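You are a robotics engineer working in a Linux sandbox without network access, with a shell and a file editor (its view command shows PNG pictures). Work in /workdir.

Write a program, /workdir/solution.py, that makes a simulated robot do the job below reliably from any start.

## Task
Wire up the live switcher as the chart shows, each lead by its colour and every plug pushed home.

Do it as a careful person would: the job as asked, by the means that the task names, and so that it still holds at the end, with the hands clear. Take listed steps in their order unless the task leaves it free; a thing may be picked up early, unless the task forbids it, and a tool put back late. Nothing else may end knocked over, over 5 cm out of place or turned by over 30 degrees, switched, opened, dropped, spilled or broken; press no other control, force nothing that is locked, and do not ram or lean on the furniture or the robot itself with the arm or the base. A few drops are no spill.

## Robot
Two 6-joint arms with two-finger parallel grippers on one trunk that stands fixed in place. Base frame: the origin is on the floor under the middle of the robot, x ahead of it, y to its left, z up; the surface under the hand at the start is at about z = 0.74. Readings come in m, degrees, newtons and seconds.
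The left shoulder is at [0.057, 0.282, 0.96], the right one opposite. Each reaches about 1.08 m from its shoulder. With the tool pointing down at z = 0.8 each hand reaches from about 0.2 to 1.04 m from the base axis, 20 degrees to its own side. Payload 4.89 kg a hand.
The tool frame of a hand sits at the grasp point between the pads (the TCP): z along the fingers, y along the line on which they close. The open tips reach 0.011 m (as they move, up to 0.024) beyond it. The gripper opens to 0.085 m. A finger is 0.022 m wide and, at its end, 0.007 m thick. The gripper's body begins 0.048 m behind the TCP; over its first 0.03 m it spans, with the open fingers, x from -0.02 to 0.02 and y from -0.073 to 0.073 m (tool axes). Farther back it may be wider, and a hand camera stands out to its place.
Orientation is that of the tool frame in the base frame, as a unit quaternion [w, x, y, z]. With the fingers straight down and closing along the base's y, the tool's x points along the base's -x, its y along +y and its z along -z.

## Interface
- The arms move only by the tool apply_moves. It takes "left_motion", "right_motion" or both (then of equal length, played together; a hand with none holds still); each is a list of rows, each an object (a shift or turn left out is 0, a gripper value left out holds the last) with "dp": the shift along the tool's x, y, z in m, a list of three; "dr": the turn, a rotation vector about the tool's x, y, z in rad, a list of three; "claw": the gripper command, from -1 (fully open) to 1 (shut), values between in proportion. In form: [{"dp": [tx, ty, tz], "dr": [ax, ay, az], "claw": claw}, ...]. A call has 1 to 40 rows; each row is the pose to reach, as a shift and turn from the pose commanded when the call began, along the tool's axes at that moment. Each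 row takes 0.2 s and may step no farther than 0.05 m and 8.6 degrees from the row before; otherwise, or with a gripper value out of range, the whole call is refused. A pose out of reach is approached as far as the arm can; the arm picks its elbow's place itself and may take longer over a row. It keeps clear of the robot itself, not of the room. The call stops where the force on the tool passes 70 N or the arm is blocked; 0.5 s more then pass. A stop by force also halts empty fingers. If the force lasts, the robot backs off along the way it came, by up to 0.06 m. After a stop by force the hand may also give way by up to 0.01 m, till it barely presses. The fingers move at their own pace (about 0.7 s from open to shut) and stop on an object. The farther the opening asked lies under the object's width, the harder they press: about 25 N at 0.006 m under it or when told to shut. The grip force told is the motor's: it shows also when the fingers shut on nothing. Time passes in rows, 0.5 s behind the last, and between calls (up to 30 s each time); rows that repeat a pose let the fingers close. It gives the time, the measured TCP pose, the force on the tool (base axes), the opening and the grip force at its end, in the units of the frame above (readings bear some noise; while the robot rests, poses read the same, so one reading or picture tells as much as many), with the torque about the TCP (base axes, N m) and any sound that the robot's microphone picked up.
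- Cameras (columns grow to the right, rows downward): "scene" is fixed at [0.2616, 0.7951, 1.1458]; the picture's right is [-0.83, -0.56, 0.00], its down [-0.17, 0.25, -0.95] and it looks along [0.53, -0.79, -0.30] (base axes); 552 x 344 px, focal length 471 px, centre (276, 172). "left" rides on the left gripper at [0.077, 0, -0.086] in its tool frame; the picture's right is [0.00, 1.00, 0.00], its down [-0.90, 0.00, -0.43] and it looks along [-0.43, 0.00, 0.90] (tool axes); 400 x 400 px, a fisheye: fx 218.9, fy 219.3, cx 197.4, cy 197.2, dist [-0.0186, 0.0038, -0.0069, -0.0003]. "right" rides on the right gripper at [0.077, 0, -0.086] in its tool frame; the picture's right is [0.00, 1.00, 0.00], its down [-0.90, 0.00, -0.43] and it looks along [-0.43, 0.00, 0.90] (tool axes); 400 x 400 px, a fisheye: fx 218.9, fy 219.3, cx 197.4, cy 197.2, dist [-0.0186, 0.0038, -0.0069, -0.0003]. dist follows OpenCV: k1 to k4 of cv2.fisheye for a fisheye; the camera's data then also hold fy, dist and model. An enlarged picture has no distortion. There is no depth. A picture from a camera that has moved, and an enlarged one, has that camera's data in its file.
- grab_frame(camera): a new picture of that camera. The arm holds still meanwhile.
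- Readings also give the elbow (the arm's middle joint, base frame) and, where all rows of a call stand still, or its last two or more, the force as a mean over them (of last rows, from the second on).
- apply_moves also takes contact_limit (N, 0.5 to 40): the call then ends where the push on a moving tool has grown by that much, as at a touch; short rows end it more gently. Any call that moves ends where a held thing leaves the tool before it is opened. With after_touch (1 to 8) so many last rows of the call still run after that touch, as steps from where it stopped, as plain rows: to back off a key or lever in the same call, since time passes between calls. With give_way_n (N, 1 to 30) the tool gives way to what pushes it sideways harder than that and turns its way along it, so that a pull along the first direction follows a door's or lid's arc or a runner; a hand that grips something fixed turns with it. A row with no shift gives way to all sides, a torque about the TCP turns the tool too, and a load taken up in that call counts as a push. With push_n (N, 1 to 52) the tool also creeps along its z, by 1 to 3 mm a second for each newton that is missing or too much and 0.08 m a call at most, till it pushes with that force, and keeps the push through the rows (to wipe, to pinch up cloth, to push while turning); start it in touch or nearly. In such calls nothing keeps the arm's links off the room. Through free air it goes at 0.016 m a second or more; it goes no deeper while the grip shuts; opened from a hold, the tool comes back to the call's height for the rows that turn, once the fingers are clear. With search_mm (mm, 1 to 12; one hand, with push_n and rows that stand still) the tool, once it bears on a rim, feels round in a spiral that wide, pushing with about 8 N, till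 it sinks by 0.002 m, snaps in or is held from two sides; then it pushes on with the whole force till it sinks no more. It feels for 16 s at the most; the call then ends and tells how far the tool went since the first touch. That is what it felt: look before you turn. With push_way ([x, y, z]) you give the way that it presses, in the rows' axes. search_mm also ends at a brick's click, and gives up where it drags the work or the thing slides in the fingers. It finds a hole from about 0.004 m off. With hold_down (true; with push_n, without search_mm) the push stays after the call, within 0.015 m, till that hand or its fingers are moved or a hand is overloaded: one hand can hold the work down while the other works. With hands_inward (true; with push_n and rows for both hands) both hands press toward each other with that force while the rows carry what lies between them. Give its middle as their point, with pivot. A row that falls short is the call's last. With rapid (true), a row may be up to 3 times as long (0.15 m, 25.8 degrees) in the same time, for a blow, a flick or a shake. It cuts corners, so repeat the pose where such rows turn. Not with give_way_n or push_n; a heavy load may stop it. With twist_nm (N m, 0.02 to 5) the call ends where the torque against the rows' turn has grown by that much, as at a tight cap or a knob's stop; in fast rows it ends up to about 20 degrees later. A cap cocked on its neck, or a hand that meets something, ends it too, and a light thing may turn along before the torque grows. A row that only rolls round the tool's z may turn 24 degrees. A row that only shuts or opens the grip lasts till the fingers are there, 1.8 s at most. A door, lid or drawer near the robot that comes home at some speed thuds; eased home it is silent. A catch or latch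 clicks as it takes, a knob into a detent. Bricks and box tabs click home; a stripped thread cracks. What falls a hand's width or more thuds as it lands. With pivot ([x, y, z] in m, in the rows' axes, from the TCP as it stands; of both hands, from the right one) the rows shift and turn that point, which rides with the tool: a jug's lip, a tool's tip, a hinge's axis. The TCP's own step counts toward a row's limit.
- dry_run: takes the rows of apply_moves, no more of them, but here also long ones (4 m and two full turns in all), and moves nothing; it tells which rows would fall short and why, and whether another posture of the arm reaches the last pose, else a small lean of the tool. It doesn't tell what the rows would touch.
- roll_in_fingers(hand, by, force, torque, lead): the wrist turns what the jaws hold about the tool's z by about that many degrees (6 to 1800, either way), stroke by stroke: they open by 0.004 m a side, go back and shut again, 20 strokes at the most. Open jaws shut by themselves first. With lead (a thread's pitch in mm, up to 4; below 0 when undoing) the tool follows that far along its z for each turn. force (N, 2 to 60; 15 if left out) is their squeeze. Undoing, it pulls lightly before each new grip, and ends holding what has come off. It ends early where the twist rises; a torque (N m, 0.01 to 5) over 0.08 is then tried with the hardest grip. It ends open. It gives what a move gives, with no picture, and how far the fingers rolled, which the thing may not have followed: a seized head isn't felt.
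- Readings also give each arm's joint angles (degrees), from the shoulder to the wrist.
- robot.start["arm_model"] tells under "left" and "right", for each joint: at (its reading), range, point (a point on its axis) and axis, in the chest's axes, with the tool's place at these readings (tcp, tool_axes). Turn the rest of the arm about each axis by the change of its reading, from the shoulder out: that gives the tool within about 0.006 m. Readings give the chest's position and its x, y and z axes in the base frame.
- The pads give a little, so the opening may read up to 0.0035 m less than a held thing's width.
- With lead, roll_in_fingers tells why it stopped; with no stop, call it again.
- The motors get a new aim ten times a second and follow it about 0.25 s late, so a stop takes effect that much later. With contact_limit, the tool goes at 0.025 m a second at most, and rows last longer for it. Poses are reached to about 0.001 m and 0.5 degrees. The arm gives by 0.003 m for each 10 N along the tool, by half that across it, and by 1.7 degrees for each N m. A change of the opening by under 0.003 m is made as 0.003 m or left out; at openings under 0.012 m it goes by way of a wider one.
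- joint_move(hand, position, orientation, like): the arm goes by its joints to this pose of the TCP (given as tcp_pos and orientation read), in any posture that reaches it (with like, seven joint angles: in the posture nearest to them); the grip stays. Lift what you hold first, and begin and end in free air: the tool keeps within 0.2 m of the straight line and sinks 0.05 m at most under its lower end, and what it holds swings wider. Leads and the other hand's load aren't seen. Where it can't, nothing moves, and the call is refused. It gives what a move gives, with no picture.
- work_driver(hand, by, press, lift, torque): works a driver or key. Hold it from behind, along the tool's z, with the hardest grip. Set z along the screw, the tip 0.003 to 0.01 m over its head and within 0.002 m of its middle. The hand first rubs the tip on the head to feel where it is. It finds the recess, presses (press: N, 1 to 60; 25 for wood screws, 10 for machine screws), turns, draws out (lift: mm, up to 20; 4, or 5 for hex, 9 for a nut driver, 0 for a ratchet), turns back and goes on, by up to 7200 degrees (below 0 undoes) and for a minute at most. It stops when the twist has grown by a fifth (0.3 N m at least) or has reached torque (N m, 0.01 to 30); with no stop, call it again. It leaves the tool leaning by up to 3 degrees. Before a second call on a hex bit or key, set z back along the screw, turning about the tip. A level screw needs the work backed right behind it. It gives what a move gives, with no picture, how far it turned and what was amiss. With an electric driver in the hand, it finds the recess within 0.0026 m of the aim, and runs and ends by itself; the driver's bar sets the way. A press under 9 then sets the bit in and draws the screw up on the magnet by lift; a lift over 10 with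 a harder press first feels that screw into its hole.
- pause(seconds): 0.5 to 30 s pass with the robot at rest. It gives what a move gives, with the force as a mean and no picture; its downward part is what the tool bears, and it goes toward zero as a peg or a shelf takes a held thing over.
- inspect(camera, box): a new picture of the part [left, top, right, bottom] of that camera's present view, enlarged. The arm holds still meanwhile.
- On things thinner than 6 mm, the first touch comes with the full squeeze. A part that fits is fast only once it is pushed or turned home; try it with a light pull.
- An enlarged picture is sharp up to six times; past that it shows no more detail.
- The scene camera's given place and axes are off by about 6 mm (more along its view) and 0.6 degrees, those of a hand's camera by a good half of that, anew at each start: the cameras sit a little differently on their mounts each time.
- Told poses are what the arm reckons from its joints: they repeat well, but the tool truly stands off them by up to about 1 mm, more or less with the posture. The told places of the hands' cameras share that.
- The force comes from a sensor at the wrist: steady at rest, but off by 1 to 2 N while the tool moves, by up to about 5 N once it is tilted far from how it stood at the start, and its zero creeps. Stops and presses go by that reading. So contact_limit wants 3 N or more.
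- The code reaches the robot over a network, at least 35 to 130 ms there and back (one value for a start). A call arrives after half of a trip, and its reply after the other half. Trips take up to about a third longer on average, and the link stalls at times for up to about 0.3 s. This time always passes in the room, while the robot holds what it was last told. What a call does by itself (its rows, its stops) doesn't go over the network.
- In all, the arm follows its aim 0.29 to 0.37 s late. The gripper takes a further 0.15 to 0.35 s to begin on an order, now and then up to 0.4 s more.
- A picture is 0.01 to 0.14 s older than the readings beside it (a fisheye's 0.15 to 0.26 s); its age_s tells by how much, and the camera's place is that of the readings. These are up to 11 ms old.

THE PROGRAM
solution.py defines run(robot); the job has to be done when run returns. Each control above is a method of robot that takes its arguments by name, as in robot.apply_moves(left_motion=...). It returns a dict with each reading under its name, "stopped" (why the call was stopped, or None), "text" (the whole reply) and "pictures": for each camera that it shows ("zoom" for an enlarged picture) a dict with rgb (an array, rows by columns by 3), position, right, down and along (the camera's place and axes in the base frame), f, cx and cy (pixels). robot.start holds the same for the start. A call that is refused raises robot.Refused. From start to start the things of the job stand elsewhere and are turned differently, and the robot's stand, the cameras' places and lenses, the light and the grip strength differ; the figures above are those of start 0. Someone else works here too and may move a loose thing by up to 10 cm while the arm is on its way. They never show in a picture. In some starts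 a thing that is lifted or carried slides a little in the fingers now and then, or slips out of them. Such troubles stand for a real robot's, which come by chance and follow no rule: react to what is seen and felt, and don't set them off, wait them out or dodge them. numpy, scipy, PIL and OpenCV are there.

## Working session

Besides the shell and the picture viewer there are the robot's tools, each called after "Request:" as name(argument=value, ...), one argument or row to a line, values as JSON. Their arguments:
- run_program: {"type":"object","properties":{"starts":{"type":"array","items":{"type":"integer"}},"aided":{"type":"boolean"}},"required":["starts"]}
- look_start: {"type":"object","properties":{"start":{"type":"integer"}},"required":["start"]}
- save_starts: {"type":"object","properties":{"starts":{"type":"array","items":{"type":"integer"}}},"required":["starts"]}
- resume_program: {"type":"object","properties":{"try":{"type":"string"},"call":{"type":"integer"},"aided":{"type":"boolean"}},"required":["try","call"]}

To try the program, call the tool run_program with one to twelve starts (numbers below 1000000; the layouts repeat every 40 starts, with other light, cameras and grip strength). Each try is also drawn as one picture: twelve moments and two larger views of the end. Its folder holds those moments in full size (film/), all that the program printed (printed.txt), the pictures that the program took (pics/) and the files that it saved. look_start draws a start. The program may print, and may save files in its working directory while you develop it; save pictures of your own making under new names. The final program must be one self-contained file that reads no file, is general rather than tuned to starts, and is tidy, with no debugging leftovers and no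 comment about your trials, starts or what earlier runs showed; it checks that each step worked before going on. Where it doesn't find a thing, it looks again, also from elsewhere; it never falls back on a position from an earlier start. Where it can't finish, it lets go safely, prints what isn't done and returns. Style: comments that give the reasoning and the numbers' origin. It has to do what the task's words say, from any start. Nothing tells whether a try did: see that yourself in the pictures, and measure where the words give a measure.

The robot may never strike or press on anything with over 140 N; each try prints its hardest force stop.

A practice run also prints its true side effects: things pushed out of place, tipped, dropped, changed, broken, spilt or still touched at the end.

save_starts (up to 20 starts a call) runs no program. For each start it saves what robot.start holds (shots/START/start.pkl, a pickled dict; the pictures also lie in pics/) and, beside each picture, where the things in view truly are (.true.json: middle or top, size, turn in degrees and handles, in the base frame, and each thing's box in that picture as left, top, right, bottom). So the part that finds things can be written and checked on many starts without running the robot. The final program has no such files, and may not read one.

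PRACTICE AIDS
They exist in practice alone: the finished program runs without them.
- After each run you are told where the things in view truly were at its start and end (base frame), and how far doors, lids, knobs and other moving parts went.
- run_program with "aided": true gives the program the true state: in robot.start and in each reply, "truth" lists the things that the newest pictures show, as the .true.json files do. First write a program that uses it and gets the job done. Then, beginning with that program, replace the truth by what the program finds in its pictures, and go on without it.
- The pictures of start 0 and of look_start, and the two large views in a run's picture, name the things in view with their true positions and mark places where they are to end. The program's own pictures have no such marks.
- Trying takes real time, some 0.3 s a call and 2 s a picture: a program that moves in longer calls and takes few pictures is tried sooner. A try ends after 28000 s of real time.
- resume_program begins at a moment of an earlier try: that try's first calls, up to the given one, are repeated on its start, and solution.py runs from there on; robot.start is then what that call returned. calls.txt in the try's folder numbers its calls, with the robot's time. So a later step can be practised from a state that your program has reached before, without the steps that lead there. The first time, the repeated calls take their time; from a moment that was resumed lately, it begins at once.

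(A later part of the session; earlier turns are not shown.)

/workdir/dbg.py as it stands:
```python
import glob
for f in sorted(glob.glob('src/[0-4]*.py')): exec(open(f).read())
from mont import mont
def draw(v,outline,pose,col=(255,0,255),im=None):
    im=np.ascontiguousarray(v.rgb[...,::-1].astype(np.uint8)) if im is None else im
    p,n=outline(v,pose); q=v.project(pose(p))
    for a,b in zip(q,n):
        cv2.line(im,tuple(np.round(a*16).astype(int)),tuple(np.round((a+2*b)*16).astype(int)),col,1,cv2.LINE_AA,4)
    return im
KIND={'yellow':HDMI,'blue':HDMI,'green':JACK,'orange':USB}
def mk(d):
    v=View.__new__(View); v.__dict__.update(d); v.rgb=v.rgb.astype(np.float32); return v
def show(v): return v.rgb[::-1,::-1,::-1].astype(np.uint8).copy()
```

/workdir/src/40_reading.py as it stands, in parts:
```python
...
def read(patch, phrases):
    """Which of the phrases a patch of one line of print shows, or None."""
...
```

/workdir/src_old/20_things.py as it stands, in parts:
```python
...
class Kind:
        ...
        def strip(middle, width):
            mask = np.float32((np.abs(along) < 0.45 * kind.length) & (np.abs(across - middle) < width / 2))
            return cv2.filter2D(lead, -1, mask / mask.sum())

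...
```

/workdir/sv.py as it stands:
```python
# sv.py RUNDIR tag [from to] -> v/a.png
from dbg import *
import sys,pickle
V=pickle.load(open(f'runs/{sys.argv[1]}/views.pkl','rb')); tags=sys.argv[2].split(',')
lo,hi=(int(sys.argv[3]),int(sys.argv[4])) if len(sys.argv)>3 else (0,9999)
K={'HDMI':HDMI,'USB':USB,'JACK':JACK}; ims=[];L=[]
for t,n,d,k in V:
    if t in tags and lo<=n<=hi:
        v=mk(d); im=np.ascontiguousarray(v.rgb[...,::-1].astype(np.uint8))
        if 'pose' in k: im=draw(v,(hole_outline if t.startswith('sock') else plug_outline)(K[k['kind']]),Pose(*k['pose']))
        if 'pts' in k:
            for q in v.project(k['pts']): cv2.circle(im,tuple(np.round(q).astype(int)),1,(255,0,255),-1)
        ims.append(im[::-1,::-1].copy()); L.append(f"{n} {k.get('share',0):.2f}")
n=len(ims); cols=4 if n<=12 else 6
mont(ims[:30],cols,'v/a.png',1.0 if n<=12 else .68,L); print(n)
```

```bash
cd /workdir && sed -n '/^\[216/,/^\[245/p' runs/022_start10/log.txt | cut -c1-200;  for s in 5 8 15 18 21; do echo == $s; grep -B12 -m1 "MISSED" runs/022_start$s/log.txt | cut -c1-170; done; python3 sv.py 022_start10 held,sock 216 235
```

```text
[216 t=352]   pinched left 6.9 above, gap 0.0135 (0.7068 0.2999 0.7722) y-138.7 p14.9 r-179.9
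[219 t=362]   held 0.63 mid (0.7713 0.1893 0.7795) y-3.7 p-0.7 r0.2 chg [-0.7  0.1  0.7] 1deg 
[219 t=362]   socket 1.00 (0.8378 0.1848 0.7800) y-4.0 chg [-0.4  0.5 -0. ]
[222 t=365]   held 0.62 mid (0.7786 0.1891 0.7815) y-3.9 p0.8 r-0.1 chg [-2.1 -0.   2.1] 0deg 
[222 t=365]   socket 1.00 (0.8390 0.1850 0.7800) y-4.0 chg [ 1.2  0.2 -0. ]
[225 t=374]   touch [ 8.4 -0.8 -0.4] free
[228 t=380]   touch [ 0.9  0.1 -0.8]
[229 t=383]   call {'push_n': 20} [0.8115, 0.1859, 0.8058] [-6.1, -0.7, 9.4] None []
[230 t=386]   call {'push_n': 26} [0.8319, 0.1849, 0.805] [-10.4, 1.0, 11.2] None []
[231 t=388]   call {'push_n': 32} [0.8329, 0.1833, 0.8051] [-32.4, 2.6, 13.8] None []
[231 t=388]   MISSED MICROPHONE OUT (0.8825 0.1797 0.7800) [37.  -2.1  3.9] 1.3deg
[234 t=392]   held 0.28 mid (0.8145 0.1863 0.7776) y-4.1 p3.2 r-0.1 chg [ 0.1 -0.2  0.3] 5deg 
[234 t=392] TROUBLE the green plug is no longer between the fingers
[245 t=405] survey y 0.789 0.373 18; g 0.777 0.291 11; b 0.755 -0.475 -8
== 5
[170 t=276] survey y 0.805 0.390 22; o 0.784 -0.330 -3; g 0.769 0.308 17; b 0.722 -0.451 -2
[170 t=276] CHOOSE green MICROPHONE OUT (0.7691 0.3084 0.7464) y16.6 p-0.5 r0.0
[177 t=294]   pinched left 1.5 above, gap 0.0139 (0.7617 0.3048 0.7668) y-163.3 p15.0 r180.0
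[179 t=305]   held 0.98 mid (0.7512 0.1717 0.7806) y0.8 p-1.2 r0.1 chg [-0.3  0.6  0.5] 1deg 
[179 t=305]   socket 0.91 (0.8149 0.1707 0.7800) y1.0 chg [-2.8 -1.3 -0. ]
[181 t=307]   held 0.95 mid (0.7569 0.1696 0.7797) y0.8 p-0.2 r0.0 chg [-0.3  0.6  0.4] 1deg 
[181 t=307]   socket 0.91 (0.8152 0.1705 0.7800) y1.0 chg [ 0.3 -0.2 -0. ]
[184 t=315]   touch [ 8.3  0.4 -0.3] free
[187 t=320]   touch [-3.2 -0.1 -0.3]
[188 t=323]   call {'push_n': 20} [0.7845, 0.1688, 0.7986] [-12.1, 2.0, 5.3] None []
[189 t=326]   call {'push_n': 26} [0.8029, 0.1688, 0.7975] [-7.7, 0.7, -0.2] None []
[190 t=328]   call {'push_n': 32} [0.8268, 0.1702, 0.7969] [-15.4, 3.8, 1.2] None []
[190 t=328]   MISSED MICROPHONE OUT (0.8783 0.1715 0.7800) [56.2  0.2 -1.2] 1.1deg
== 8
[145 t=226]   pinched left 5.8 above, gap 0.0144 (0.7586 0.0714 0.7711) y161.9 p15.2 r-179.7
[149 t=236]   held 0.51 mid (0.8317 0.0338 0.7785) y0.9 p5.3 r0.1 chg [-0.2  0.  -0.8] 5deg 
[149 t=236]   socket 1.00 (0.8975 0.0341 0.7800) y1.0 chg [ 0.1 -0.5 -0. ]
[152 t=239]   held 0.52 mid (0.8393 0.0333 0.7822) y1.1 p-6.3 r0.3 chg [0.  0.1 0.8] 1deg 
[152 t=239]   socket 0.97 (0.8971 0.0342 0.7800) y1.0 chg [-0.3  0.1 -0. ]
[155 t=241]   held 0.52 mid (0.8404 0.0330 0.7796) y1.1 p-3.5 r-0.2 chg [0.7 0.1 0.2] 5deg 
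[155 t=241]   socket 1.00 (0.8972 0.0343 0.7800) y1.0 chg [ 0.1  0.1 -0. ]
[159 t=250]   touch [3.3 0.3 0.2]
[162 t=256]   touch [0.6 0.4 0. ]
[163 t=259]   call {'push_n': 20} [0.8517, 0.0319, 0.8044] [-19.7, -0.1, 4.9] None []
[164 t=262]   call {'push_n': 26} [0.8595, 0.0326, 0.8057] [-20.1, -0.7, 6.0] None []
[165 t=264]   call {'push_n': 32} [0.8861, 0.0345, 0.8044] [-18.2, 3.2, 3.0] None []
[165 t=264]   MISSED SWITCHER MIC (0.9366 0.0353 0.7800) [37.3  0.5  0.8] 0.6deg
== 15
[194 t=294] survey y 0.756 0.357 8; o 0.713 -0.344 -40; g 0.741 0.297 21; b 0.758 -0.414 3
[194 t=294] CHOOSE green MICROPHONE OUT (0.7414 0.2970 0.7465) y20.7 p-0.6 r0.0
[201 t=312]   pinched left 1.6 above, gap 0.0141 (0.7363 0.2947 0.7669) y-159.3 p15.1 r-179.9
[203 t=322]   held 0.98 mid (0.7816 0.1776 0.7806) y0.8 p-0.3 r0.0 chg [ 0.1 -0.2  0.8] 0deg 
[203 t=322]   socket 1.00 (0.8484 0.1797 0.7800) y0.5 chg [ 0.6  1.6 -0. ]
[205 t=324]   held 0.98 mid (0.7903 0.1791 0.7801) y0.7 p0.1 r0.1 chg [ 0.1 -0.2  0.7] 0deg 
[205 t=324]   socket 1.00 (0.8488 0.1798 0.7800) y0.5 chg [ 0.5  0.1 -0. ]
[208 t=331]   touch [5.4 0.1 1. ]
[211 t=335]   touch [-2.8  0.2 -0.3]
[212 t=338]   call {'push_n': 20} [0.7999, 0.1789, 0.7986] [-19.2, 2.5, 3.3] None []
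[213 t=341]   call {'push_n': 26} [0.8012, 0.1789, 0.7974] [-27.0, 2.2, 2.1] None []
[214 t=344]   call {'push_n': 32} [0.8212, 0.1794, 0.7986] [-24.4, 4.4, 4.4] None []
[214 t=344]   MISSED MICROPHONE OUT (0.8726 0.1798 0.7800) [19.9 -0.3  0. ] 1.5deg
== 18
[186 t=288] survey y 0.687 0.395 41; g 0.748 0.309 28; b 0.665 -0.443 -12
[186 t=288] CHOOSE green MICROPHONE OUT (0.7475 0.3092 0.7469) y28.2 p-0.6 r-0.0
[192 t=304]   pinched left 1.3 above, gap 0.014 (0.7411 0.3065 0.7666) y-151.3 p15.2 r179.9
[194 t=314]   held 0.98 mid (0.7833 0.1789 0.7812) y0.3 p-0.5 r-0.3 chg [-0.4 -0.   0.4] 1deg 
[194 t=314]   socket 1.00 (0.8498 0.1801 0.7800) y0.5 chg [ 0.2  0.3 -0. ]
[196 t=316]   held 0.98 mid (0.7912 0.1804 0.7798) y0.8 p0.1 r0.1 chg [-0.4 -0.   0.4] 1deg 
[196 t=316]   socket 1.00 (0.8498 0.1803 0.7800) y0.5 chg [ 0.   0.1 -0. ]
[199 t=323]   touch [ 5.9 -0.3  1.1]
[202 t=328]   touch [-4.5 -0.3 -0.1]
[203 t=330]   call {'push_n': 20} [0.7998, 0.1795, 0.7986] [-17.6, 0.9, 5.4] None []
[204 t=333]   call {'push_n': 26} [0.8005, 0.1791, 0.798] [-25.8, 2.1, 6.2] None []
[205 t=336]   call {'push_n': 32} [0.8211, 0.1797, 0.7985] [-22.3, 2.4, 6.3] None []
[205 t=336]   MISSED MICROPHONE OUT (0.8727 0.1803 0.7800) [18.3 -0.4  0.7] 1.1deg
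== 21
[80 t=89] survey y 0.706 0.316 1, 0.712 -0.076 1; o 0.695 -0.391 -44; g 0.728 0.030 -0, 0.730 0.241 -1; b 0.779 -0.086 -2, 0.763 -0.473 -3
[80 t=89] CHOOSE green SWITCHER MIC (0.7276 0.0301 0.7463) y-0.2 p-0.4 r-0.0
[86 t=108]   pinched left 1.4 above, gap 0.0141 (0.7214 0.0308 0.7667) y179.6 p14.8 r-179.8
[89 t=115]   held 0.90 mid (0.7816 0.0346 0.7809) y-0.1 p-0.2 r0.2 chg [-0.1  0.1  0.3] 0deg 
[89 t=115]   socket 1.00 (0.8495 0.0341 0.7800) y0.0 chg [ 2.3 -0.3 -0. ]
[92 t=117]   held 0.88 mid (0.7911 0.0340 0.7794) y-0.1 p0.2 r-0.0 chg [-0.2  0.1  0.3] 0deg 
[92 t=117]   socket 1.00 (0.8486 0.0340 0.7800) y0.0 chg [-0.9 -0.1 -0. ]
[95 t=124]   touch [ 7.6 -0.   0.4] free
[98 t=129]   touch [-5.3 -0.  -0.2]
[99 t=132]   call {'push_n': 20} [0.8074, 0.0341, 0.7974] [-18.8, 3.5, 3.9] None []
[100 t=134]   call {'push_n': 26} [0.8099, 0.0339, 0.7974] [-25.2, 4.1, 4.2] None []
[101 t=137]   call {'push_n': 32} [0.816, 0.034, 0.7958] [-27.6, 5.0, 3.3] None []
[101 t=137]   MISSED SWITCHER MIC (0.8678 0.0343 0.7800) [13.1  0.1 -1. ] 1.5deg
5
```

View /workdir/v/a.png

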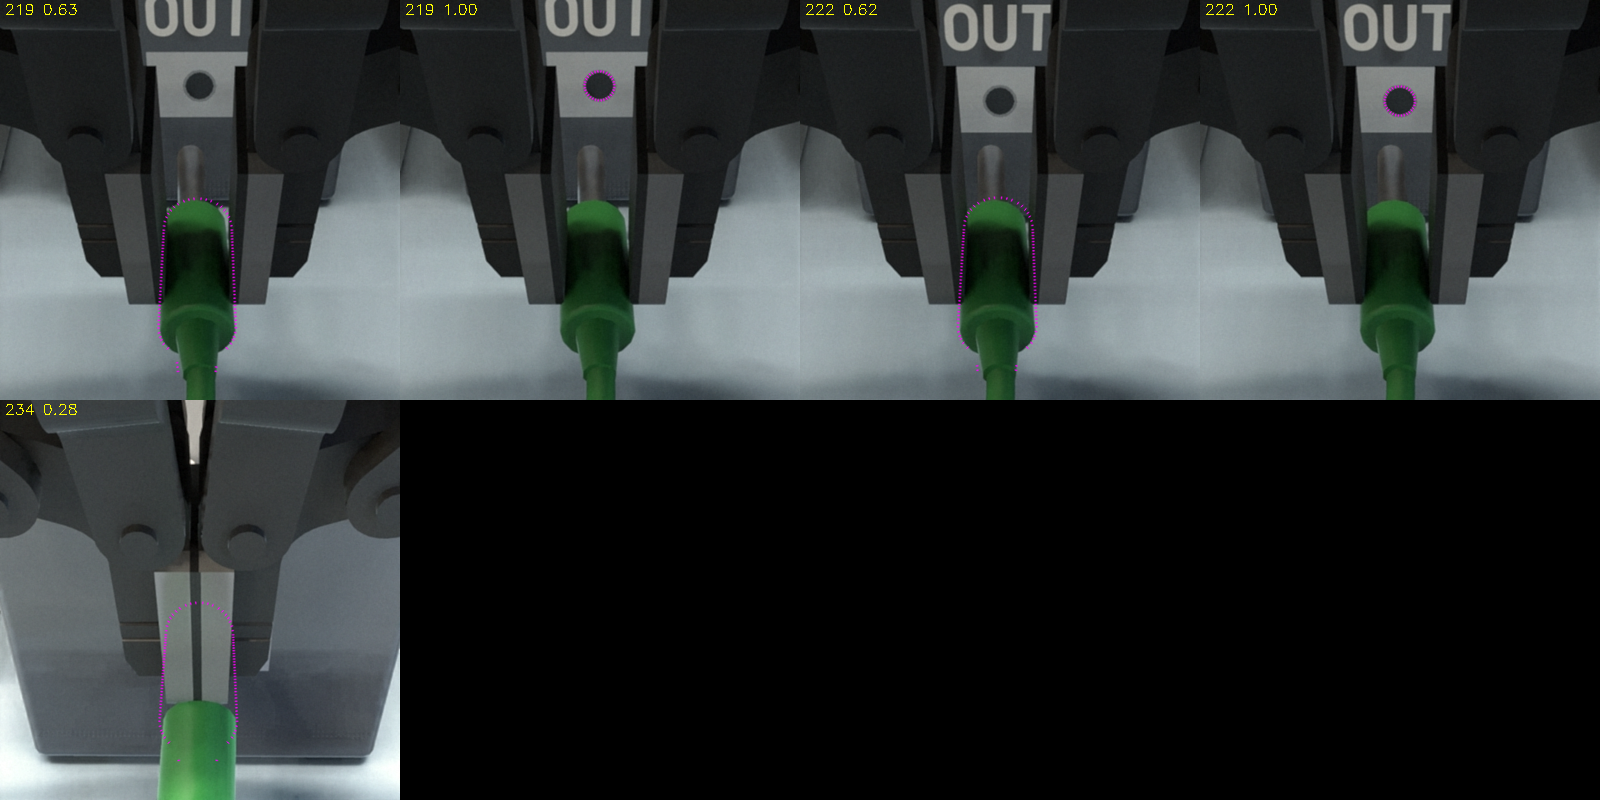

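```bash
cd /workdir && cat > t23.py <<'E'
import glob,re,sys
rows=[]
for d in sorted(glob.glob('runs/01[6-9]_*')+glob.glob('runs/02*_*')):
    try: L=open(d+'/log.txt').read().splitlines()
    except: continue
    T=[];P=[];sx=None;pin=None;hd=None
    for l in L:
        if 'pinched' in l: pin=re.search(r'pinched (\w+) (\S+)',l).groups()
        if '  socket ' in l: sx=float(re.search(r'\((\S+)',l)[1]); T=[];P=[]
        if '  held ' in l: hd=re.search(r'held (\S+)',l)[1]
        if 'touch' in l and 'call' not in l:
            m=re.findall(r'\[\s*(\S+)\s+(\S+)\s+(\S+?)\s*\]( free)?',l.split('touch')[1]); 
            if m: T.append(m[-1][0]+('f' if m[-1][3] else ''))
        if 'push_n' in l:
            P.append(re.search(r"push_n': (\d+)",l)[1])
        if 'PLUGGED' in l or 'MISSED' in l:
            m=re.search(r'(PLUGGED|MISSED) (.*?) \((\S+).*\[(.*)\]',l)
            rows.append((d[5:],m[1],m[2],pin,hd,sx,T,P,m[3],m[4])); T=[];P=[]
for r in rows:
    if ('MIC' in r[2])==(sys.argv[1]=='j') and r[6] and (sys.argv[1]=='j' or r[1]=='MISSED' or len(r[6])>1 or len(r[7])>1 or abs(float(r[6][0].strip('f')))>2.5) and r[0]>=sys.argv[2]:
        print(r[0].replace('start',''),r[1][0],r[2][:10],r[3][0][0],r[3][1],r[4],r[5],'/'.join(r[6]),'/'.join(r[7]),r[8],' '.join(r[9].split()))
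E
python3 t23.py j 018
```

```text
019_13 P SWITCHER M l 1.5 0.88 0.8513 0.6 20/26 0.8530 30.9 0.3 0.1
019_13 P MICROPHONE l 1.9 0.86 0.8511 1.6f 20/26 0.8544 32.7 -0.2 -1.1
020_1 P MICROPHONE l 1.6 0.95 0.8322 2.2f 20/26 0.8451 42. 0.1 -0.3
020_1 P SWITCHER M l 1.5 0.95 0.8501 1.9 20/26 0.8526 31.8 0.3 0.1
020_10 P SWITCHER M l 1.3 0.95 0.8471 2.1f 20/26 0.8522 34.6 0.2 -0.
020_10 P MICROPHONE l 1.5 0.98 0.8382 1.9f 20/26 0.8496 40.7 -0.1 -0.5
020_11 P SWITCHER M r 1.8 0.90 0.9003 1.3 20/26 0.9027 31.8 0.6 0.2
020_11 P MICROPHONE l 1.3 0.91 0.8995 2.f 20/26 0.9020 31.8 -0.8 -0.2
020_12 P SWITCHER M l 1.5 0.98 0.8494 1.9 20/26 0.8528 32.9 -0.1 0.1
020_12 P MICROPHONE l 1.3 1.00 0.837 1.7f 20/26 0.8463 38.4 -0.1 -0.8
020_14 P MICROPHONE l 1.4 0.93 0.8561 1.5f 20/26 0.8651 38. -0.5 -0.6
020_14 P SWITCHER M l 2.3 0.88 0.8999 2.4f 20/26 0.9049 34.5 0.1 -1.2
020_16 P SWITCHER M l 2.0 0.86 0.8522 0.6 20/26 0.8539 31.2 0.5 -0.5
020_16 P MICROPHONE l 6.7 0.91 0.8524 0. 20/26 0.8527 29.9 -0.2 -0.
020_2 P SWITCHER M l 1.8 0.93 0.9009 -0.1 20/26 0.9023 30.9 0. 0.4
020_2 P MICROPHONE l 1.5 0.95 0.8671 1. 20/26 0.8756 37.8 -0.8 0.
020_4 P SWITCHER M l 1.5 0.90 0.8492 2.2f 20/26 0.8546 34.8 -0.3 -0.1
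020_4 P MICROPHONE l 1.5 0.93 0.8424 2.4f 20/26 0.8514 38.4 -0.3 -0.2
020_5 P SWITCHER M l 1.6 0.90 0.8462 1.8f 20/26 0.8533 36.6 0.6 -1.4
020_5 P MICROPHONE l 1.4 0.93 0.8155 1.8f 20/26/32 0.8525 66.7 2. -0.9
020_6 P SWITCHER M l 1.6 0.93 0.8511 0.1 20/26 0.8523 30.6 0.6 0.1
020_6 P MICROPHONE l 1.6 0.98 0.8505 0.7 20/26 0.8523 31. -0.2 0.4
020_7 P SWITCHER M l 1.4 0.91 0.8478 2.1f 20/26 0.8518 33.4 0.7 0.2
020_7 P MICROPHONE l 1.4 0.95 0.8394 1.6f 20/26 0.8497 39.3 -0.8 -0.1
020_9 P SWITCHER M l 1.7 0.95 0.85 1.3f 20/26 0.8530 32.3 0.1 -0.1
020_9 P MICROPHONE l 1.6 0.93 0.8493 1.4f 20/26 0.8526 32.6 -0.5 0.6
021_1 P SWITCHER M l 1.5 0.90 0.8498 2.2 20/26 0.8525 32.2 0.4 0.
021_1 P MICROPHONE l 1.3 0.95 0.8323 1.9 20/26 0.8417 38.5 -0.2 -0.3
021_10 P SWITCHER M l 1.4 0.95 0.8473 4.1/-0.1 20/26 0.8520 30.8 0.1 0.5
021_10 P MICROPHONE l 1.5 0.88 0.8385 4.8/-0.3 20/26 0.8492 36.1 0.4 0.8
021_14 P SWITCHER M l 1.5 0.98 0.8995 2. 20/26 0.9027 32.6 0. -0.1
021_14 P MICROPHONE l 1.4 0.95 0.8562 2.3 20/26 0.8659 39. -0.4 -0.8
021_16 P SWITCHER M l 2.2 0.93 0.8524 -1.5/2.9 20/26 0.8524 32. 0.5 -0.
021_16 P MICROPHONE l 2.3 0.93 0.8522 0.1 20/26 0.8531 30.4 -0. 0.1
021_2 P SWITCHER M l 1.8 0.93 0.9004 1. 20/26 0.9026 31.6 -0. 0.3
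021_2 P MICROPHONE l 1.4 0.90 0.867 1.1 20/26 0.8785 40.6 -1.1 -0.4
021_5 P SWITCHER M l 1.5 0.95 0.8462 7.8f/-2.6 20/26/32 0.8557 32.2 0.4 0.3
021_5 P MICROPHONE l 1.4 0.88 0.8155 8.4f/-3.7 20/26/32 0.8543 60.6 0.9 -0.9
022_0 P SWITCHER M l 1.5 0.83 0.8505 3.3/0.3 20/26 0.8548 31.4 0.7 -0.3
022_0 P MICROPHONE l 1.6 0.90 0.8278 2.8 20/26 0.8402 41.5 -0.8 -0.6
022_10 P SWITCHER M l 1.6 0.93 0.8476 5.4/-1.6 20/26/32 0.8537 31.2 -0. 0.6
022_10 M MICROPHONE l 6.9 0.62 0.839 8.4f/0.9 20/26/32 0.8825 37. -2.1 3.9
022_10 P MICROPHONE l 1.6 1.00 0.8388 5.1/-1.2 20/26/32 0.8520 38.8 -2.1 0.5
022_13 P SWITCHER M l 1.4 0.93 0.8516 -1.7/3.2 20/26 0.8525 32.9 0. -0.2
022_13 P MICROPHONE l 1.4 0.88 0.8514 -1./1.4 20/26 0.8518 31.7 -0.2 0.3
022_15 P SWITCHER M l 1.8 0.98 0.8483 3.4/0.5 20/26/32 0.8547 33.4 0.2 -0.3
022_15 M MICROPHONE l 1.6 0.98 0.8488 5.4/-2.8 20/26/32 0.8726 19.9 -0.3 0.
022_15 M MICROPHONE l 1.6 0.87 0.8494 2.9 20/26/32 0.8573 8.6 -0.3 -3.5
022_15 M MICROPHONE l 1.6 0.53 0.8496 7.6f/0.9 20/26/32 0.8806 24.6 -1. -1.5
022_15 P MICROPHONE l 2.0 0.89 0.8479 2.2 20/26 0.8513 32.8 -0.7 0.2
022_17 P SWITCHER M l 1.5 0.95 0.8484 2.8 20/26 0.8518 33. -0.4 0.3
022_17 P MICROPHONE l 1.3 0.95 0.843 4./-1.1 20/26/32 0.8489 32.4 -0.2 0.9
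022_18 P SWITCHER M l 1.5 0.98 0.8496 2.5 20/26 0.8529 32.8 -0. -0.1
022_18 M MICROPHONE l 1.3 0.98 0.8498 5.9/-4.5 20/26/32 0.8727 18.3 -0.4 0.7
022_18 M MICROPHONE l 1.3 0.96 0.8503 3.3/1.2 20/26/32 0.8554 3.5 -0.8 -1.
022_18 P MICROPHONE l 1.3 0.89 0.8508 2.7 20/26 0.8520 30.5 -0.4 -1.3
022_19 P SWITCHER M l 1.6 0.91 0.8505 2.8 20/26 0.8531 32. 0.1 -0.2
022_19 P MICROPHONE l 1.8 0.95 0.8163 2.5 20/26 0.8258 38.8 -0.7 -0.3
022_20 P SWITCHER M l 2.0 0.90 0.8982 1.4 20/26 0.9039 35. 0.9 -0.1
022_20 P MICROPHONE l 2.1 0.98 0.897 1.8 20/26 0.9014 33.8 -0.4 -0.4
022_21 M SWITCHER M l 1.4 0.88 0.8486 7.6f/-5.3 20/26/32 0.8678 13.1 0.1 -1.
022_21 M SWITCHER M l 1.4 0.74 0.8493 1.9 20/26/32 0.8813 32.6 0.2 -0.6
022_21 P MICROPHONE l 1.6 0.89 0.8485 3.7/-0.1 20/26/32 0.8528 31.1 0. 0.4
022_3 P SWITCHER M l 1.2 0.93 0.8434 7.1f/3. 20/26 0.8527 32.4 0.2 0.1
022_3 P MICROPHONE l 1.2 0.93 0.8423 8.5f/1.7 20/26 0.8524 31.7 -0.5 0.6
022_5 P SWITCHER M l 1.7 0.86 0.8462 7.7f/-2.7 20/26/32 0.8553 31.8 0.5 -0.1
022_5 M MICROPHONE l 1.5 0.95 0.8152 8.3f/-3.2 20/26/32 0.8783 56.2 0.2 -1.2
022_5 P MICROPHONE l 1.5 0.88 0.8399 7.4f/0.1 20/26 0.8541 37.1 -0.6 -0.2
022_8 M SWITCHER M l 5.8 0.52 0.8972 3.3/0.6 20/26/32 0.9366 37.3 0.5 0.8
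022_8 M MICROPHONE l 1.5 0.98 0.8658 8.f/-4.6 20/26/32 0.9120 39.9 -0. -0.3
022_8 M MICROPHONE l 1.5 0.96 0.8937 3.2/1.1 20/26/32 0.8993 3.8 -0.5 -0.2
022_8 M MICROPHONE l 1.5 0.89 0.8957 7.7/-3.2 20/26/32 0.9208 19. 0.5 -1.1
022_8 P MICROPHONE l 1.6 0.93 0.8933 3.8/0.5 20/26/32 0.9014 34.9 1.2 0.3
022_8 P SWITCHER M l 1.8 0.90 0.8975 5.3/-0.2 20/26 0.9023 29.8 -0.6 1.1
```

```bash
cd /workdir && python3 t23.py h 016
```

```text
016_13 P MONITOR IN r 1.6 0.90 0.8354 -2.9 20 0.8331 7. 0.1 1.2
016_19 P RECORDER U r 0.7 0.94 0.835 1.6f 20/26 0.8509 25.3 -0.7 -0.3
016_19 P SWITCHER O r 0.8 0.93 0.8482 2.6f 20 0.8508 11.9 0.7 -0.7
020_10 M RECORDER U r 1.4 0.76 0.8162 1.4f 20/26/32 0.8553 40. -1.7 0.3
020_10 P RECORDER U r 1.4 0.86 0.8513 -1. 20/26/32 0.8504 8.6 -0.4 1.9
020_12 P SWITCHER U r 1.6 0.92 0.8496 2.9f 20 0.8530 12.7 -0.1 -0.1
020_14 P MONITOR IN r 1.4 0.86 0.8857 1.2 20/26/32 0.9029 26.8 -1.8 -0.9
020_2 M SWITCHER U r 0.5 0.98 0.8953 2.7f 20/26/32 0.9036 8.9 0.1 -1.5
020_2 M RECORDER U r 0.3 0.86 0.8789 2.1f 20/26/32 0.9033 25.2 -1.5 -0.5
020_2 M SWITCHER O r 0.4 0.91 0.8966 2.8f 20/26/32 0.9034 7.4 0. -1.2
020_2 M MONITOR IN r 0.3 0.93 0.8956 1.8f 20/26/32 0.9032 8.1 0.2 -1.2
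020_2 M SWITCHER C r 0.2 0.93 0.8971 1.7f 20/26/32 0.9040 7.4 0.6 -0.4
020_4 P SWITCHER O l 0.9 0.96 0.8502 0.1 20/26 0.8502 9.6 -1. 0.
021_1 P SWITCHER O l 1.1 0.95 0.8496 2.9 20 0.8517 11.5 -0.6 -0.4
021_1 P SWITCHER C l 1.5 0.99 0.8505 2.7 20 0.8519 10.7 -0.3 -0.4
021_1 P CAMERA OUT l 1.0 0.97 0.8497 2.9 20 0.8522 12. -0.2 -0.2
021_10 P CAMERA OUT l 1.1 0.99 0.8476 4.1/-1.2 20 0.8502 8.8 0.1 1.2
021_16 P SWITCHER U r 1.2 0.97 0.8478 4.1/-0.7 20 0.8507 8.9 0.1 0.6
021_16 P SWITCHER O r 1.2 0.97 0.8488 2.9 20 0.8511 11.7 -0.1 -0.6
021_16 P SWITCHER C r 1.1 0.90 0.849 3.7/0.8 20 0.8514 9.1 0.1 0.6
021_16 P MONITOR IN r 1.1 0.96 0.8477 2.6 20 0.8509 12.4 -0. -0.7
021_2 P SWITCHER C r 0.3 0.96 0.8994 2.8 20 0.9015 11.4 0.4 -0.4
021_2 P RECORDER U r 0.5 0.84 0.8822 2.6 20 0.8901 17.1 0.2 -0.6
021_5 P MONITOR IN r 1.8 0.91 0.8504 -1.9/1.9 20 0.8495 11.2 0. 0.1
021_5 P CAMERA OUT l 1.1 0.90 0.8462 4.6/1.7 20 0.8502 9.8 -0.1 -0.1
022_0 P SWITCHER C l 1.2 0.89 0.8498 2.9 20 0.8513 10.7 -0. -0.2
022_10 P SWITCHER C l 1.0 0.94 0.8481 4.2/-0.9 20 0.8510 8.9 -0.2 1.1
022_10 P MONITOR IN r 1.4 0.90 0.8504 -1.2/2.1 20 0.8500 11. -0.1 -0.4
022_10 P CAMERA OUT l 1.4 0.93 0.8479 4.4/-1. 20 0.8504 8.4 0. 1.1
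022_13 P SWITCHER U r 1.8 0.91 0.8518 -1.7/2.9 20 0.8516 11.7 -0. -0.5
022_13 P SWITCHER O r 1.7 0.94 0.8529 -1.2/2.7 20 0.8516 10.3 0.2 -0.1
022_13 P RECORDER U r 2.2 0.95 0.8519 -1.3/2.3 20 0.8516 11.3 0.4 -0.3
022_15 P SWITCHER U r 2.3 0.94 0.8527 -1.8/2.4 20 0.8519 11.3 -0.2 -0.2
022_15 P SWITCHER O r 2.4 0.94 0.8536 -2.3/2.3 20 0.8515 10.5 -0.3 -0.2
022_15 P SWITCHER C r 2.3 0.94 0.8534 -1.7/2.4 20 0.8519 10.4 0.2 0.2
022_15 P MONITOR IN r 2.0 0.94 0.8502 -2.4/2. 20 0.8479 10.3 -0.2 -0.1
022_15 P CAMERA OUT l 1.3 0.96 0.8488 3.2/-0.8 20 0.8517 9.9 -0.3 0.5
022_17 P CAMERA OUT l 1.0 0.93 0.8458 2.8 20 0.8491 12.5 -0.4 -0.1
022_18 P MONITOR IN r 1.4 0.95 0.8507 -1.3/2.3 20 0.8505 11.3 0.3 -0.1
022_19 P SWITCHER O r 0.5 0.96 0.8478 4.1/-0.6 20 0.8505 8.8 1.1 0.5
022_19 P SWITCHER U r 0.5 0.86 0.8474 3.8/1.1 20 0.8501 9.1 0.2 0.9
022_19 P SWITCHER C r 0.6 0.85 0.8479 2.9 20/26 0.8509 12.5 0.4 -0.4
022_19 P RECORDER U r 0.8 0.98 0.8351 3.5/1. 20 0.8398 11.4 -0.2 0.5
022_20 P SWITCHER O r 1.0 0.92 0.8969 4.1/-0.5 20 0.8994 8.7 0.1 0.7
022_20 P SWITCHER C r 0.9 0.94 0.898 2.9 20 0.8998 11.2 0.1 -0.4
022_21 P SWITCHER O r 1.1 0.89 0.8329 1.4 20/26/32 0.8431 19.9 -1.1 -0.6
022_21 M SWITCHER C r 1.2 0.93 0.8372 0.8 20/26/32 0.8469 10.2 1.6 -0.2
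022_21 M SWITCHER C r 1.2 0.96 0.8331 0.7 20/26/32 0.8504 17.8 2.5 -0.9
022_21 P RECORDER U r 1.4 0.92 0.8493 3.8/-0.5 20 0.8531 10.1 0.2 0.5
022_21 P CAMERA OUT l 1.2 0.96 0.8485 3.3/-0.5 20 0.8506 9. 0.1 0.5
022_3 P CAMERA OUT l 0.8 0.93 0.8441 7.2/2.1 20 0.8521 11.1 -0.7 -0.2
022_5 P SWITCHER O r 2.0 0.92 0.852 -1.4/1.4 20 0.8508 10.6 0.6 -0.
022_5 P MONITOR IN r 1.9 0.87 0.8503 -1.1/0.9 20 0.8499 11.1 0.3 0.
022_5 P CAMERA OUT l 1.3 0.89 0.8455 6.6/2.4 20 0.8523 10.4 0. -0.5
022_8 P CAMERA OUT l 1.0 0.93 0.8975 3.5/-0.5 20 0.9005 9.6 -0.3 0.4
```

```bash
cd /workdir && grep -v "held\|socket 0\|socket 1\|touch" runs/022_start21/log.txt | cut -c1-190 | sed -n 12,64p; python3 sv.py 022_start21 cord 0 620; grep -h -A9 "pinched .* [4-9]\.. above, gap 0.0\(16\|17\|19\|20\)" runs/0*/log.txt | grep "PLUGGED\|MISSED\|TROUBLE" | cut -c1-90
```

```text
[80 t=89] CHOOSE green SWITCHER MIC (0.7276 0.0301 0.7463) y-0.2 p-0.4 r-0.0
[86 t=108]   pinched left 1.4 above, gap 0.0141 (0.7214 0.0308 0.7667) y179.6 p14.8 r-179.8
[99 t=132]   call {'push_n': 20} [0.8074, 0.0341, 0.7974] [-18.8, 3.5, 3.9] None []
[100 t=134]   call {'push_n': 26} [0.8099, 0.0339, 0.7974] [-25.2, 4.1, 4.2] None []
[101 t=137]   call {'push_n': 32} [0.816, 0.034, 0.7958] [-27.6, 5.0, 3.3] None []
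[101 t=137]   MISSED SWITCHER MIC (0.8678 0.0343 0.7800) [13.1  0.1 -1. ] 1.5deg
[114 t=157]   call {'push_n': 20} [0.8202, 0.0344, 0.797] [-10.0, 1.8, 5.3] None []
[115 t=160]   call {'push_n': 26} [0.8269, 0.0344, 0.7972] [-23.0, 4.5, 4.1] None []
[116 t=163]   call {'push_n': 32} [0.8373, 0.0344, 0.7964] [-32.6, 5.9, 4.2] None []
[116 t=163]   MISSED SWITCHER MIC (0.8813 0.0344 0.7800) [32.6  0.2 -0.6] 1.6deg
[118 t=166] TROUBLE the green plug is no longer between the fingers
[119 t=169]   call {'contact_limit': 8} [0.7989, 0.0338, 0.7969] [-7.9, -1.1, 0.5] stopped in row 2 (left hand): the force on the tool changed by as much as was asked; the commanded pose now
[144 t=204] survey y 0.706 0.316 1, 0.712 -0.076 1; o 0.696 -0.393 -38; g 0.734 0.251 22; b 0.779 -0.086 -2, 0.764 -0.474 -3
[144 t=204] CHOOSE blue SWITCHER OUT (0.7790 -0.0859 0.7452) y-1.5 p0.2 r1.1
[151 t=221]   pinched right 1.1 above, gap 0.02 (0.7732 -0.0836 0.7664) y178.8 p14.9 r180.0
[163 t=242]   call {'push_n': 20} [0.8108, -0.1326, 0.7997] [-14.1, -4.1, 2.0] None []
[164 t=245]   call {'push_n': 26} [0.8192, -0.1332, 0.7994] [-26.6, -5.7, 4.3] None []
[165 t=247]   call {'push_n': 32} [0.8206, -0.1333, 0.7995] [-33.1, -6.3, 4.5] None ['heard: snap']
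[165 t=247]   PLUGGED SWITCHER OUT (0.8431 -0.1333 0.7800) [19.9 -1.1 -0.6] 2.1deg
[189 t=280] survey y 0.706 0.316 1, 0.712 -0.076 1; o 0.690 -0.406 -50; g 0.734 0.251 25; b 0.764 -0.475 2
[189 t=280] CHOOSE green SWITCHER MIC None
[189 t=280] PULL CLEAR
[200 t=304] TROUBLE the jaws shut to 0.0160 m instead of 0.0050 m
[223 t=337] survey y 0.706 0.316 1, 0.711 -0.076 1; o 0.690 -0.406 -50; g 0.734 0.250 27; b 0.764 -0.475 2
[223 t=337] CHOOSE yellow SWITCHER CAM 2 (0.7114 -0.0758 0.7452) y1.0 p0.1 r1.1
[231 t=354]   pinched right 1.2 above, gap 0.02 (0.7060 -0.0745 0.7665) y-178.7 p15.1 r-179.9
[239 t=373]   call {'push_n': 20} [0.8115, -0.0915, 0.8004] [-19.8, -0.6, 2.9] None []
[240 t=375]   call {'push_n': 26} [0.812, -0.0914, 0.8005] [-24.2, -2.2, 2.8] None []
[241 t=378]   call {'push_n': 32} [0.8146, -0.0904, 0.8002] [-26.5, 0.1, 2.7] None []
[241 t=378]   MISSED SWITCHER CAM 2 (0.8469 -0.0902 0.7800) [10.2  1.6 -0.2] 1.4deg
[251 t=394]   call {'push_n': 20} [0.8088, -0.0913, 0.7998] [-18.1, -2.5, 5.4] None []
[252 t=396]   call {'push_n': 26} [0.8154, -0.0916, 0.7982] [-24.6, -3.7, 5.3] None []
[253 t=399]   call {'push_n': 32} [0.8191, -0.0893, 0.7976] [-25.8, 0.4, 2.8] None []
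[253 t=399]   MISSED SWITCHER CAM 2 (0.8504 -0.0893 0.7800) [17.8  2.5 -0.9] 1.4deg
[256 t=404]   call {'contact_limit': 6} [0.8007, -0.0912, 0.7973] [0.0, -1.9, -0.3] stopped in row 3 (right hand): the force on the tool changed by as much as was asked; the commanded pose n
[256 t=404] TROUBLE the right hand was stopped in row 3 (right hand): the force on the tool changed by as much as was asked
[283 t=448] survey y 0.706 0.314 12, 0.737 -0.094 1; o 0.689 -0.409 -49; g 0.735 0.250 25; b 0.764 -0.475 5
[283 t=448] CHOOSE green SWITCHER MIC None
[283 t=448] PULL CLEAR
[292 t=467] TROUBLE the fingers met something 0.033 m above the desk
[315 t=500] survey y 0.706 0.314 12, 0.737 -0.094 1; o 0.689 -0.409 -49; g 0.734 0.250 25; b 0.765 -0.475 5
[315 t=500] CHOOSE yellow SWITCHER CAM 2 (0.7372 -0.0944 0.7453) y1.3 p0.1 r1.0
[322 t=517]   pinched right 1.2 above, gap 0.02 (0.7318 -0.0928 0.7665) y-178.5 p14.9 r179.8
[330 t=528] TROUBLE the socket SWITCHER CAM 2 isn't where it was
[386 t=616] sockets MICROPHONE OUT 0.848 0.129 -0; sw PHONES 0.817 -0.009 5; sw MIC 0.881 0.034 0; CAMERA OUT 0.848 0.263 -0; sw CAM 2 0.827 -0.092 5; sw CAM 1 0.823 -0.050 5; sw OUT 0.843 -
[409 t=645] survey y 0.706 0.314 13, 0.739 -0.097 2; o 0.689 -0.409 -49; g 0.734 0.250 25; b 0.765 -0.475 5
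[409 t=645] CHOOSE green SWITCHER MIC None
[409 t=645] PULL CLEAR
[421 t=668] TROUBLE the jaws shut to 0.0168 m instead of 0.0050 m
[443 t=699] survey y 0.706 0.314 13, 0.739 -0.097 1; o 0.689 -0.409 -49; g 0.735 0.250 25; b 0.764 -0.475 5
[443 t=699] CHOOSE yellow SWITCHER CAM 2 (0.7391 -0.0969 0.7454) y1.2 p0.5 r1.0
[443 t=699] PULL CLEAR
[454 t=722]   pinched right 2.4 above, gap 0.0035 (0.6926 -0.0961 0.7677) y179.9 p14.6 r179.9
12
[148 t=241]   PLUGGED SWITCHER USB (0.8518 -0.1760 0.7800) [11.6 -0.2 -0.2] 0.7deg
```

View /workdir/v/a.png

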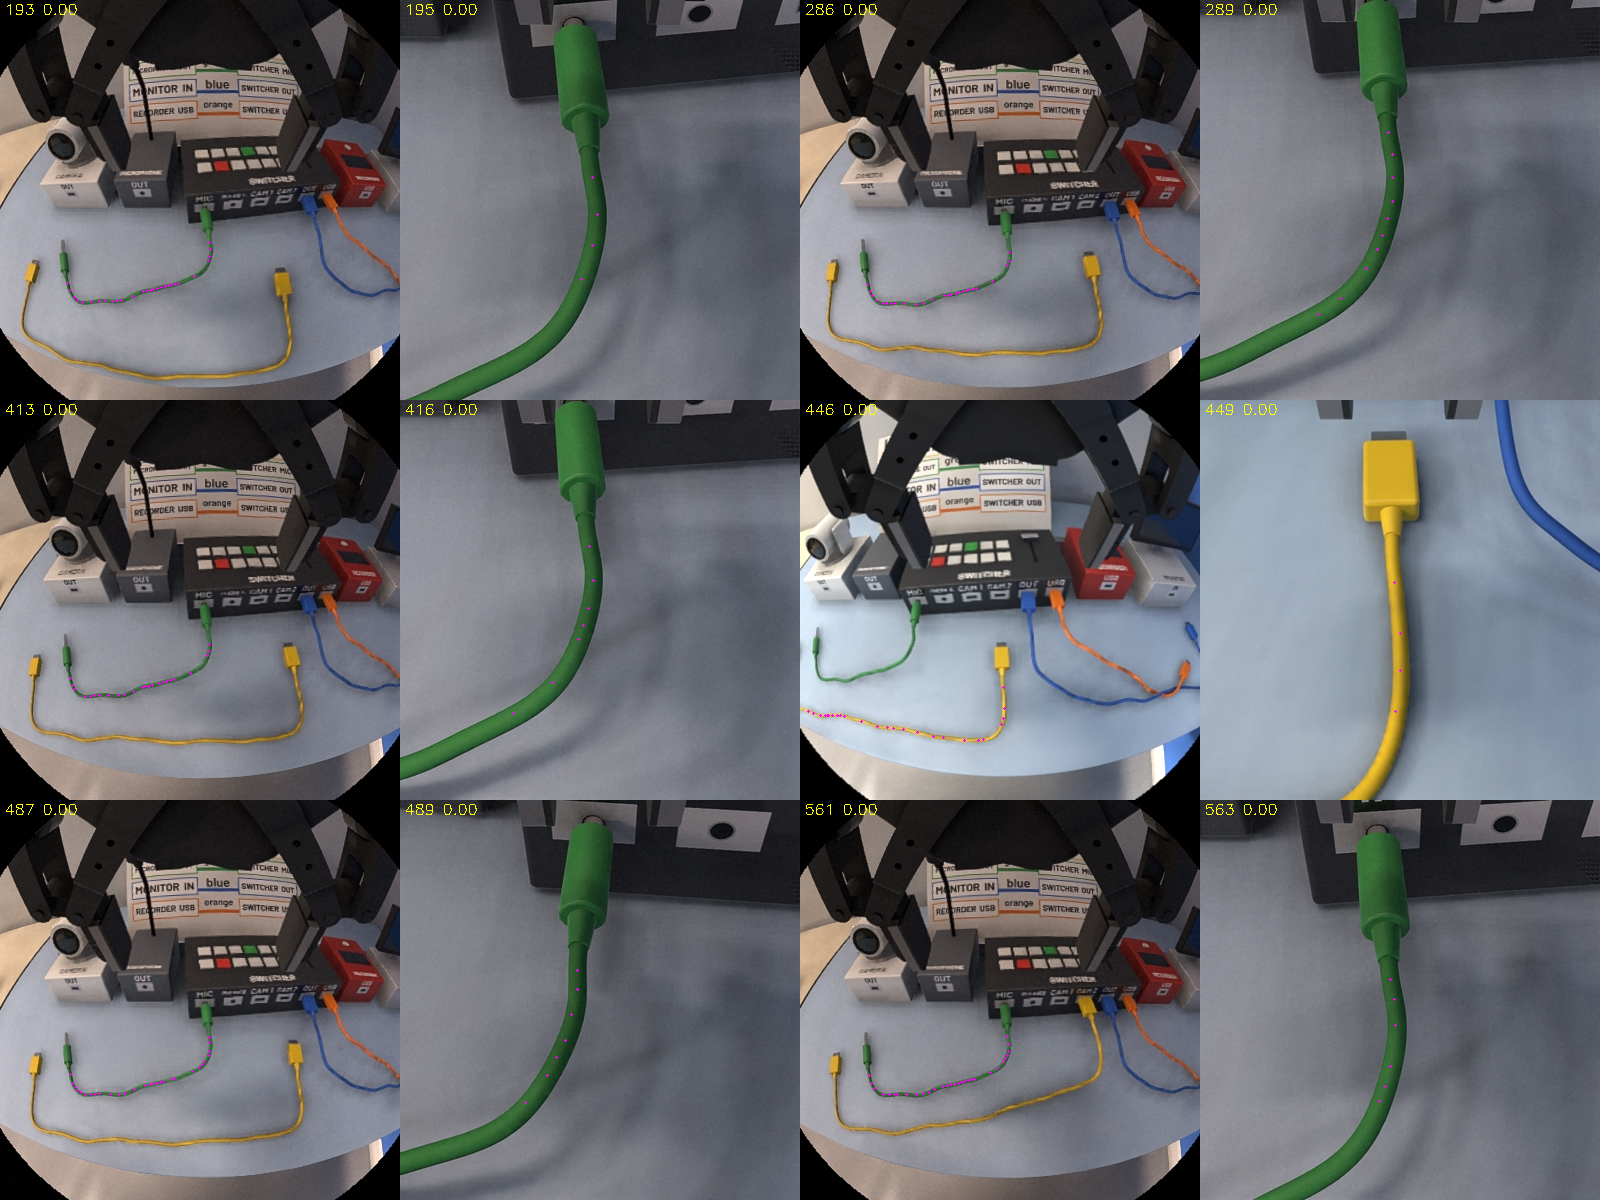

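```bash
cd /workdir && tail -32 runs/022_start15/log.txt | cut -c1-190; ls runs/022_start15/film | tail -4
```

```text
[416 t=738]   socket 0.31 (0.8708 0.1836 0.7800) y0.0 chg [-9.8  5.1  0. ]
[419 t=741]   held 0.78 mid (0.8151 0.1744 0.7832) y0.2 p-9.6 r0.3 chg [ 0.9 -0.1  0.3] 9deg 
[419 t=741]   socket 0.00 (0.8806 0.1785 0.7800) y0.0 chg [0. 0. 0.]
[419 t=741] TROUBLE the socket MICROPHONE OUT isn't where it was
[438 t=768] sockets sw CAM 1 0.850 0.000 1; sw PHONES 0.850 0.042 0; sw MIC 0.855 0.085 0; MICROPHONE OUT 0.847 0.179 0; CAMERA OUT 0.852 0.314 1; sw CAM 2 0.852 -0.040 0; sw OUT 0.851 -0.08
[442 t=775] survey g 0.760 0.288 24
[442 t=775] CHOOSE green MICROPHONE OUT (0.7601 0.2879 0.7461) y23.6 p-1.0 r0.0
[442 t=775] PULL CLEAR
[452 t=795]   pinched left 3.0 above, gap 0.004 (0.7248 0.2727 0.7683) y-159.9 p15.0 r-179.9
[461 t=815] survey g 0.734 0.272 24
[461 t=815] CHOOSE green MICROPHONE OUT (0.7343 0.2721 0.7463) y23.7 p-1.1 r0.0
[468 t=829]   pinched left 2.0 above, gap 0.0137 (0.7290 0.2695 0.7673) y-156.4 p15.0 r179.8
[470 t=838]   held 1.00 mid (0.7802 0.1779 0.7823) y0.6 p-6.4 r-0.5 chg [-1.1 -0.2  1.4] 6deg 
[470 t=838]   socket 1.00 (0.8470 0.1796 0.7800) y0.5 chg [ 0.2  1.1 -0. ]
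[472 t=841]   held 0.96 mid (0.7902 0.1795 0.7794) y0.6 p-2.6 r0.2 chg [ 0.2 -0.2  0. ] 9deg 
[472 t=841]   socket 1.00 (0.8478 0.1797 0.7800) y0.5 chg [ 0.8  0.1 -0. ]
[474 t=843]   held 0.89 mid (0.7871 0.1794 0.7821) y0.6 p4.7 r0.1 chg [-2.4 -0.1  2.4] 4deg 
[474 t=843]   socket 1.00 (0.8479 0.1796 0.7800) y0.5 chg [ 0.1 -0.1 -0. ]
[478 t=852]   touch [ 2.2 -0.6 -0. ]
[479 t=855]   call {'push_n': 20} [0.8225, 0.1793, 0.7996] [-8.6, 2.1, 2.0] None []
[480 t=858]   call {'push_n': 26} [0.832, 0.1789, 0.7993] [-25.4, 2.7, 3.7] None ['heard: snap']
[480 t=858]   PLUGGED MICROPHONE OUT (0.8513 0.1789 0.7800) [32.8 -0.7  0.2] 1.2deg
[485 t=871]   check yellow 0.93 [ 1.3 -0.  -0.2]
[487 t=875]   check yellow 0.47 [-6.7 -5.1  4.6]
[489 t=878]   check yellow 0.99 [-2.3 -5.3 -1.7]
[492 t=882]   check orange 0.96 [ 1.5 -0.1 -0.2]
[495 t=885]   check orange 0.96 [0.7 0.7 0.5]
[498 t=894]   check green 0.97 [-2.5 -0.6 -0.8]
[500 t=897]   check green 0.96 [ 0.8 -0.5 -1.1]
[503 t=901]   check blue 0.98 [1.9 0.1 0.1]
[506 t=909]   check blue 0.98 [ 1.8  0.3 -0.3]
[508 t=917] cpu 68
08_539s.png
09_745s.png
10_827s.png
11_917s.png
```

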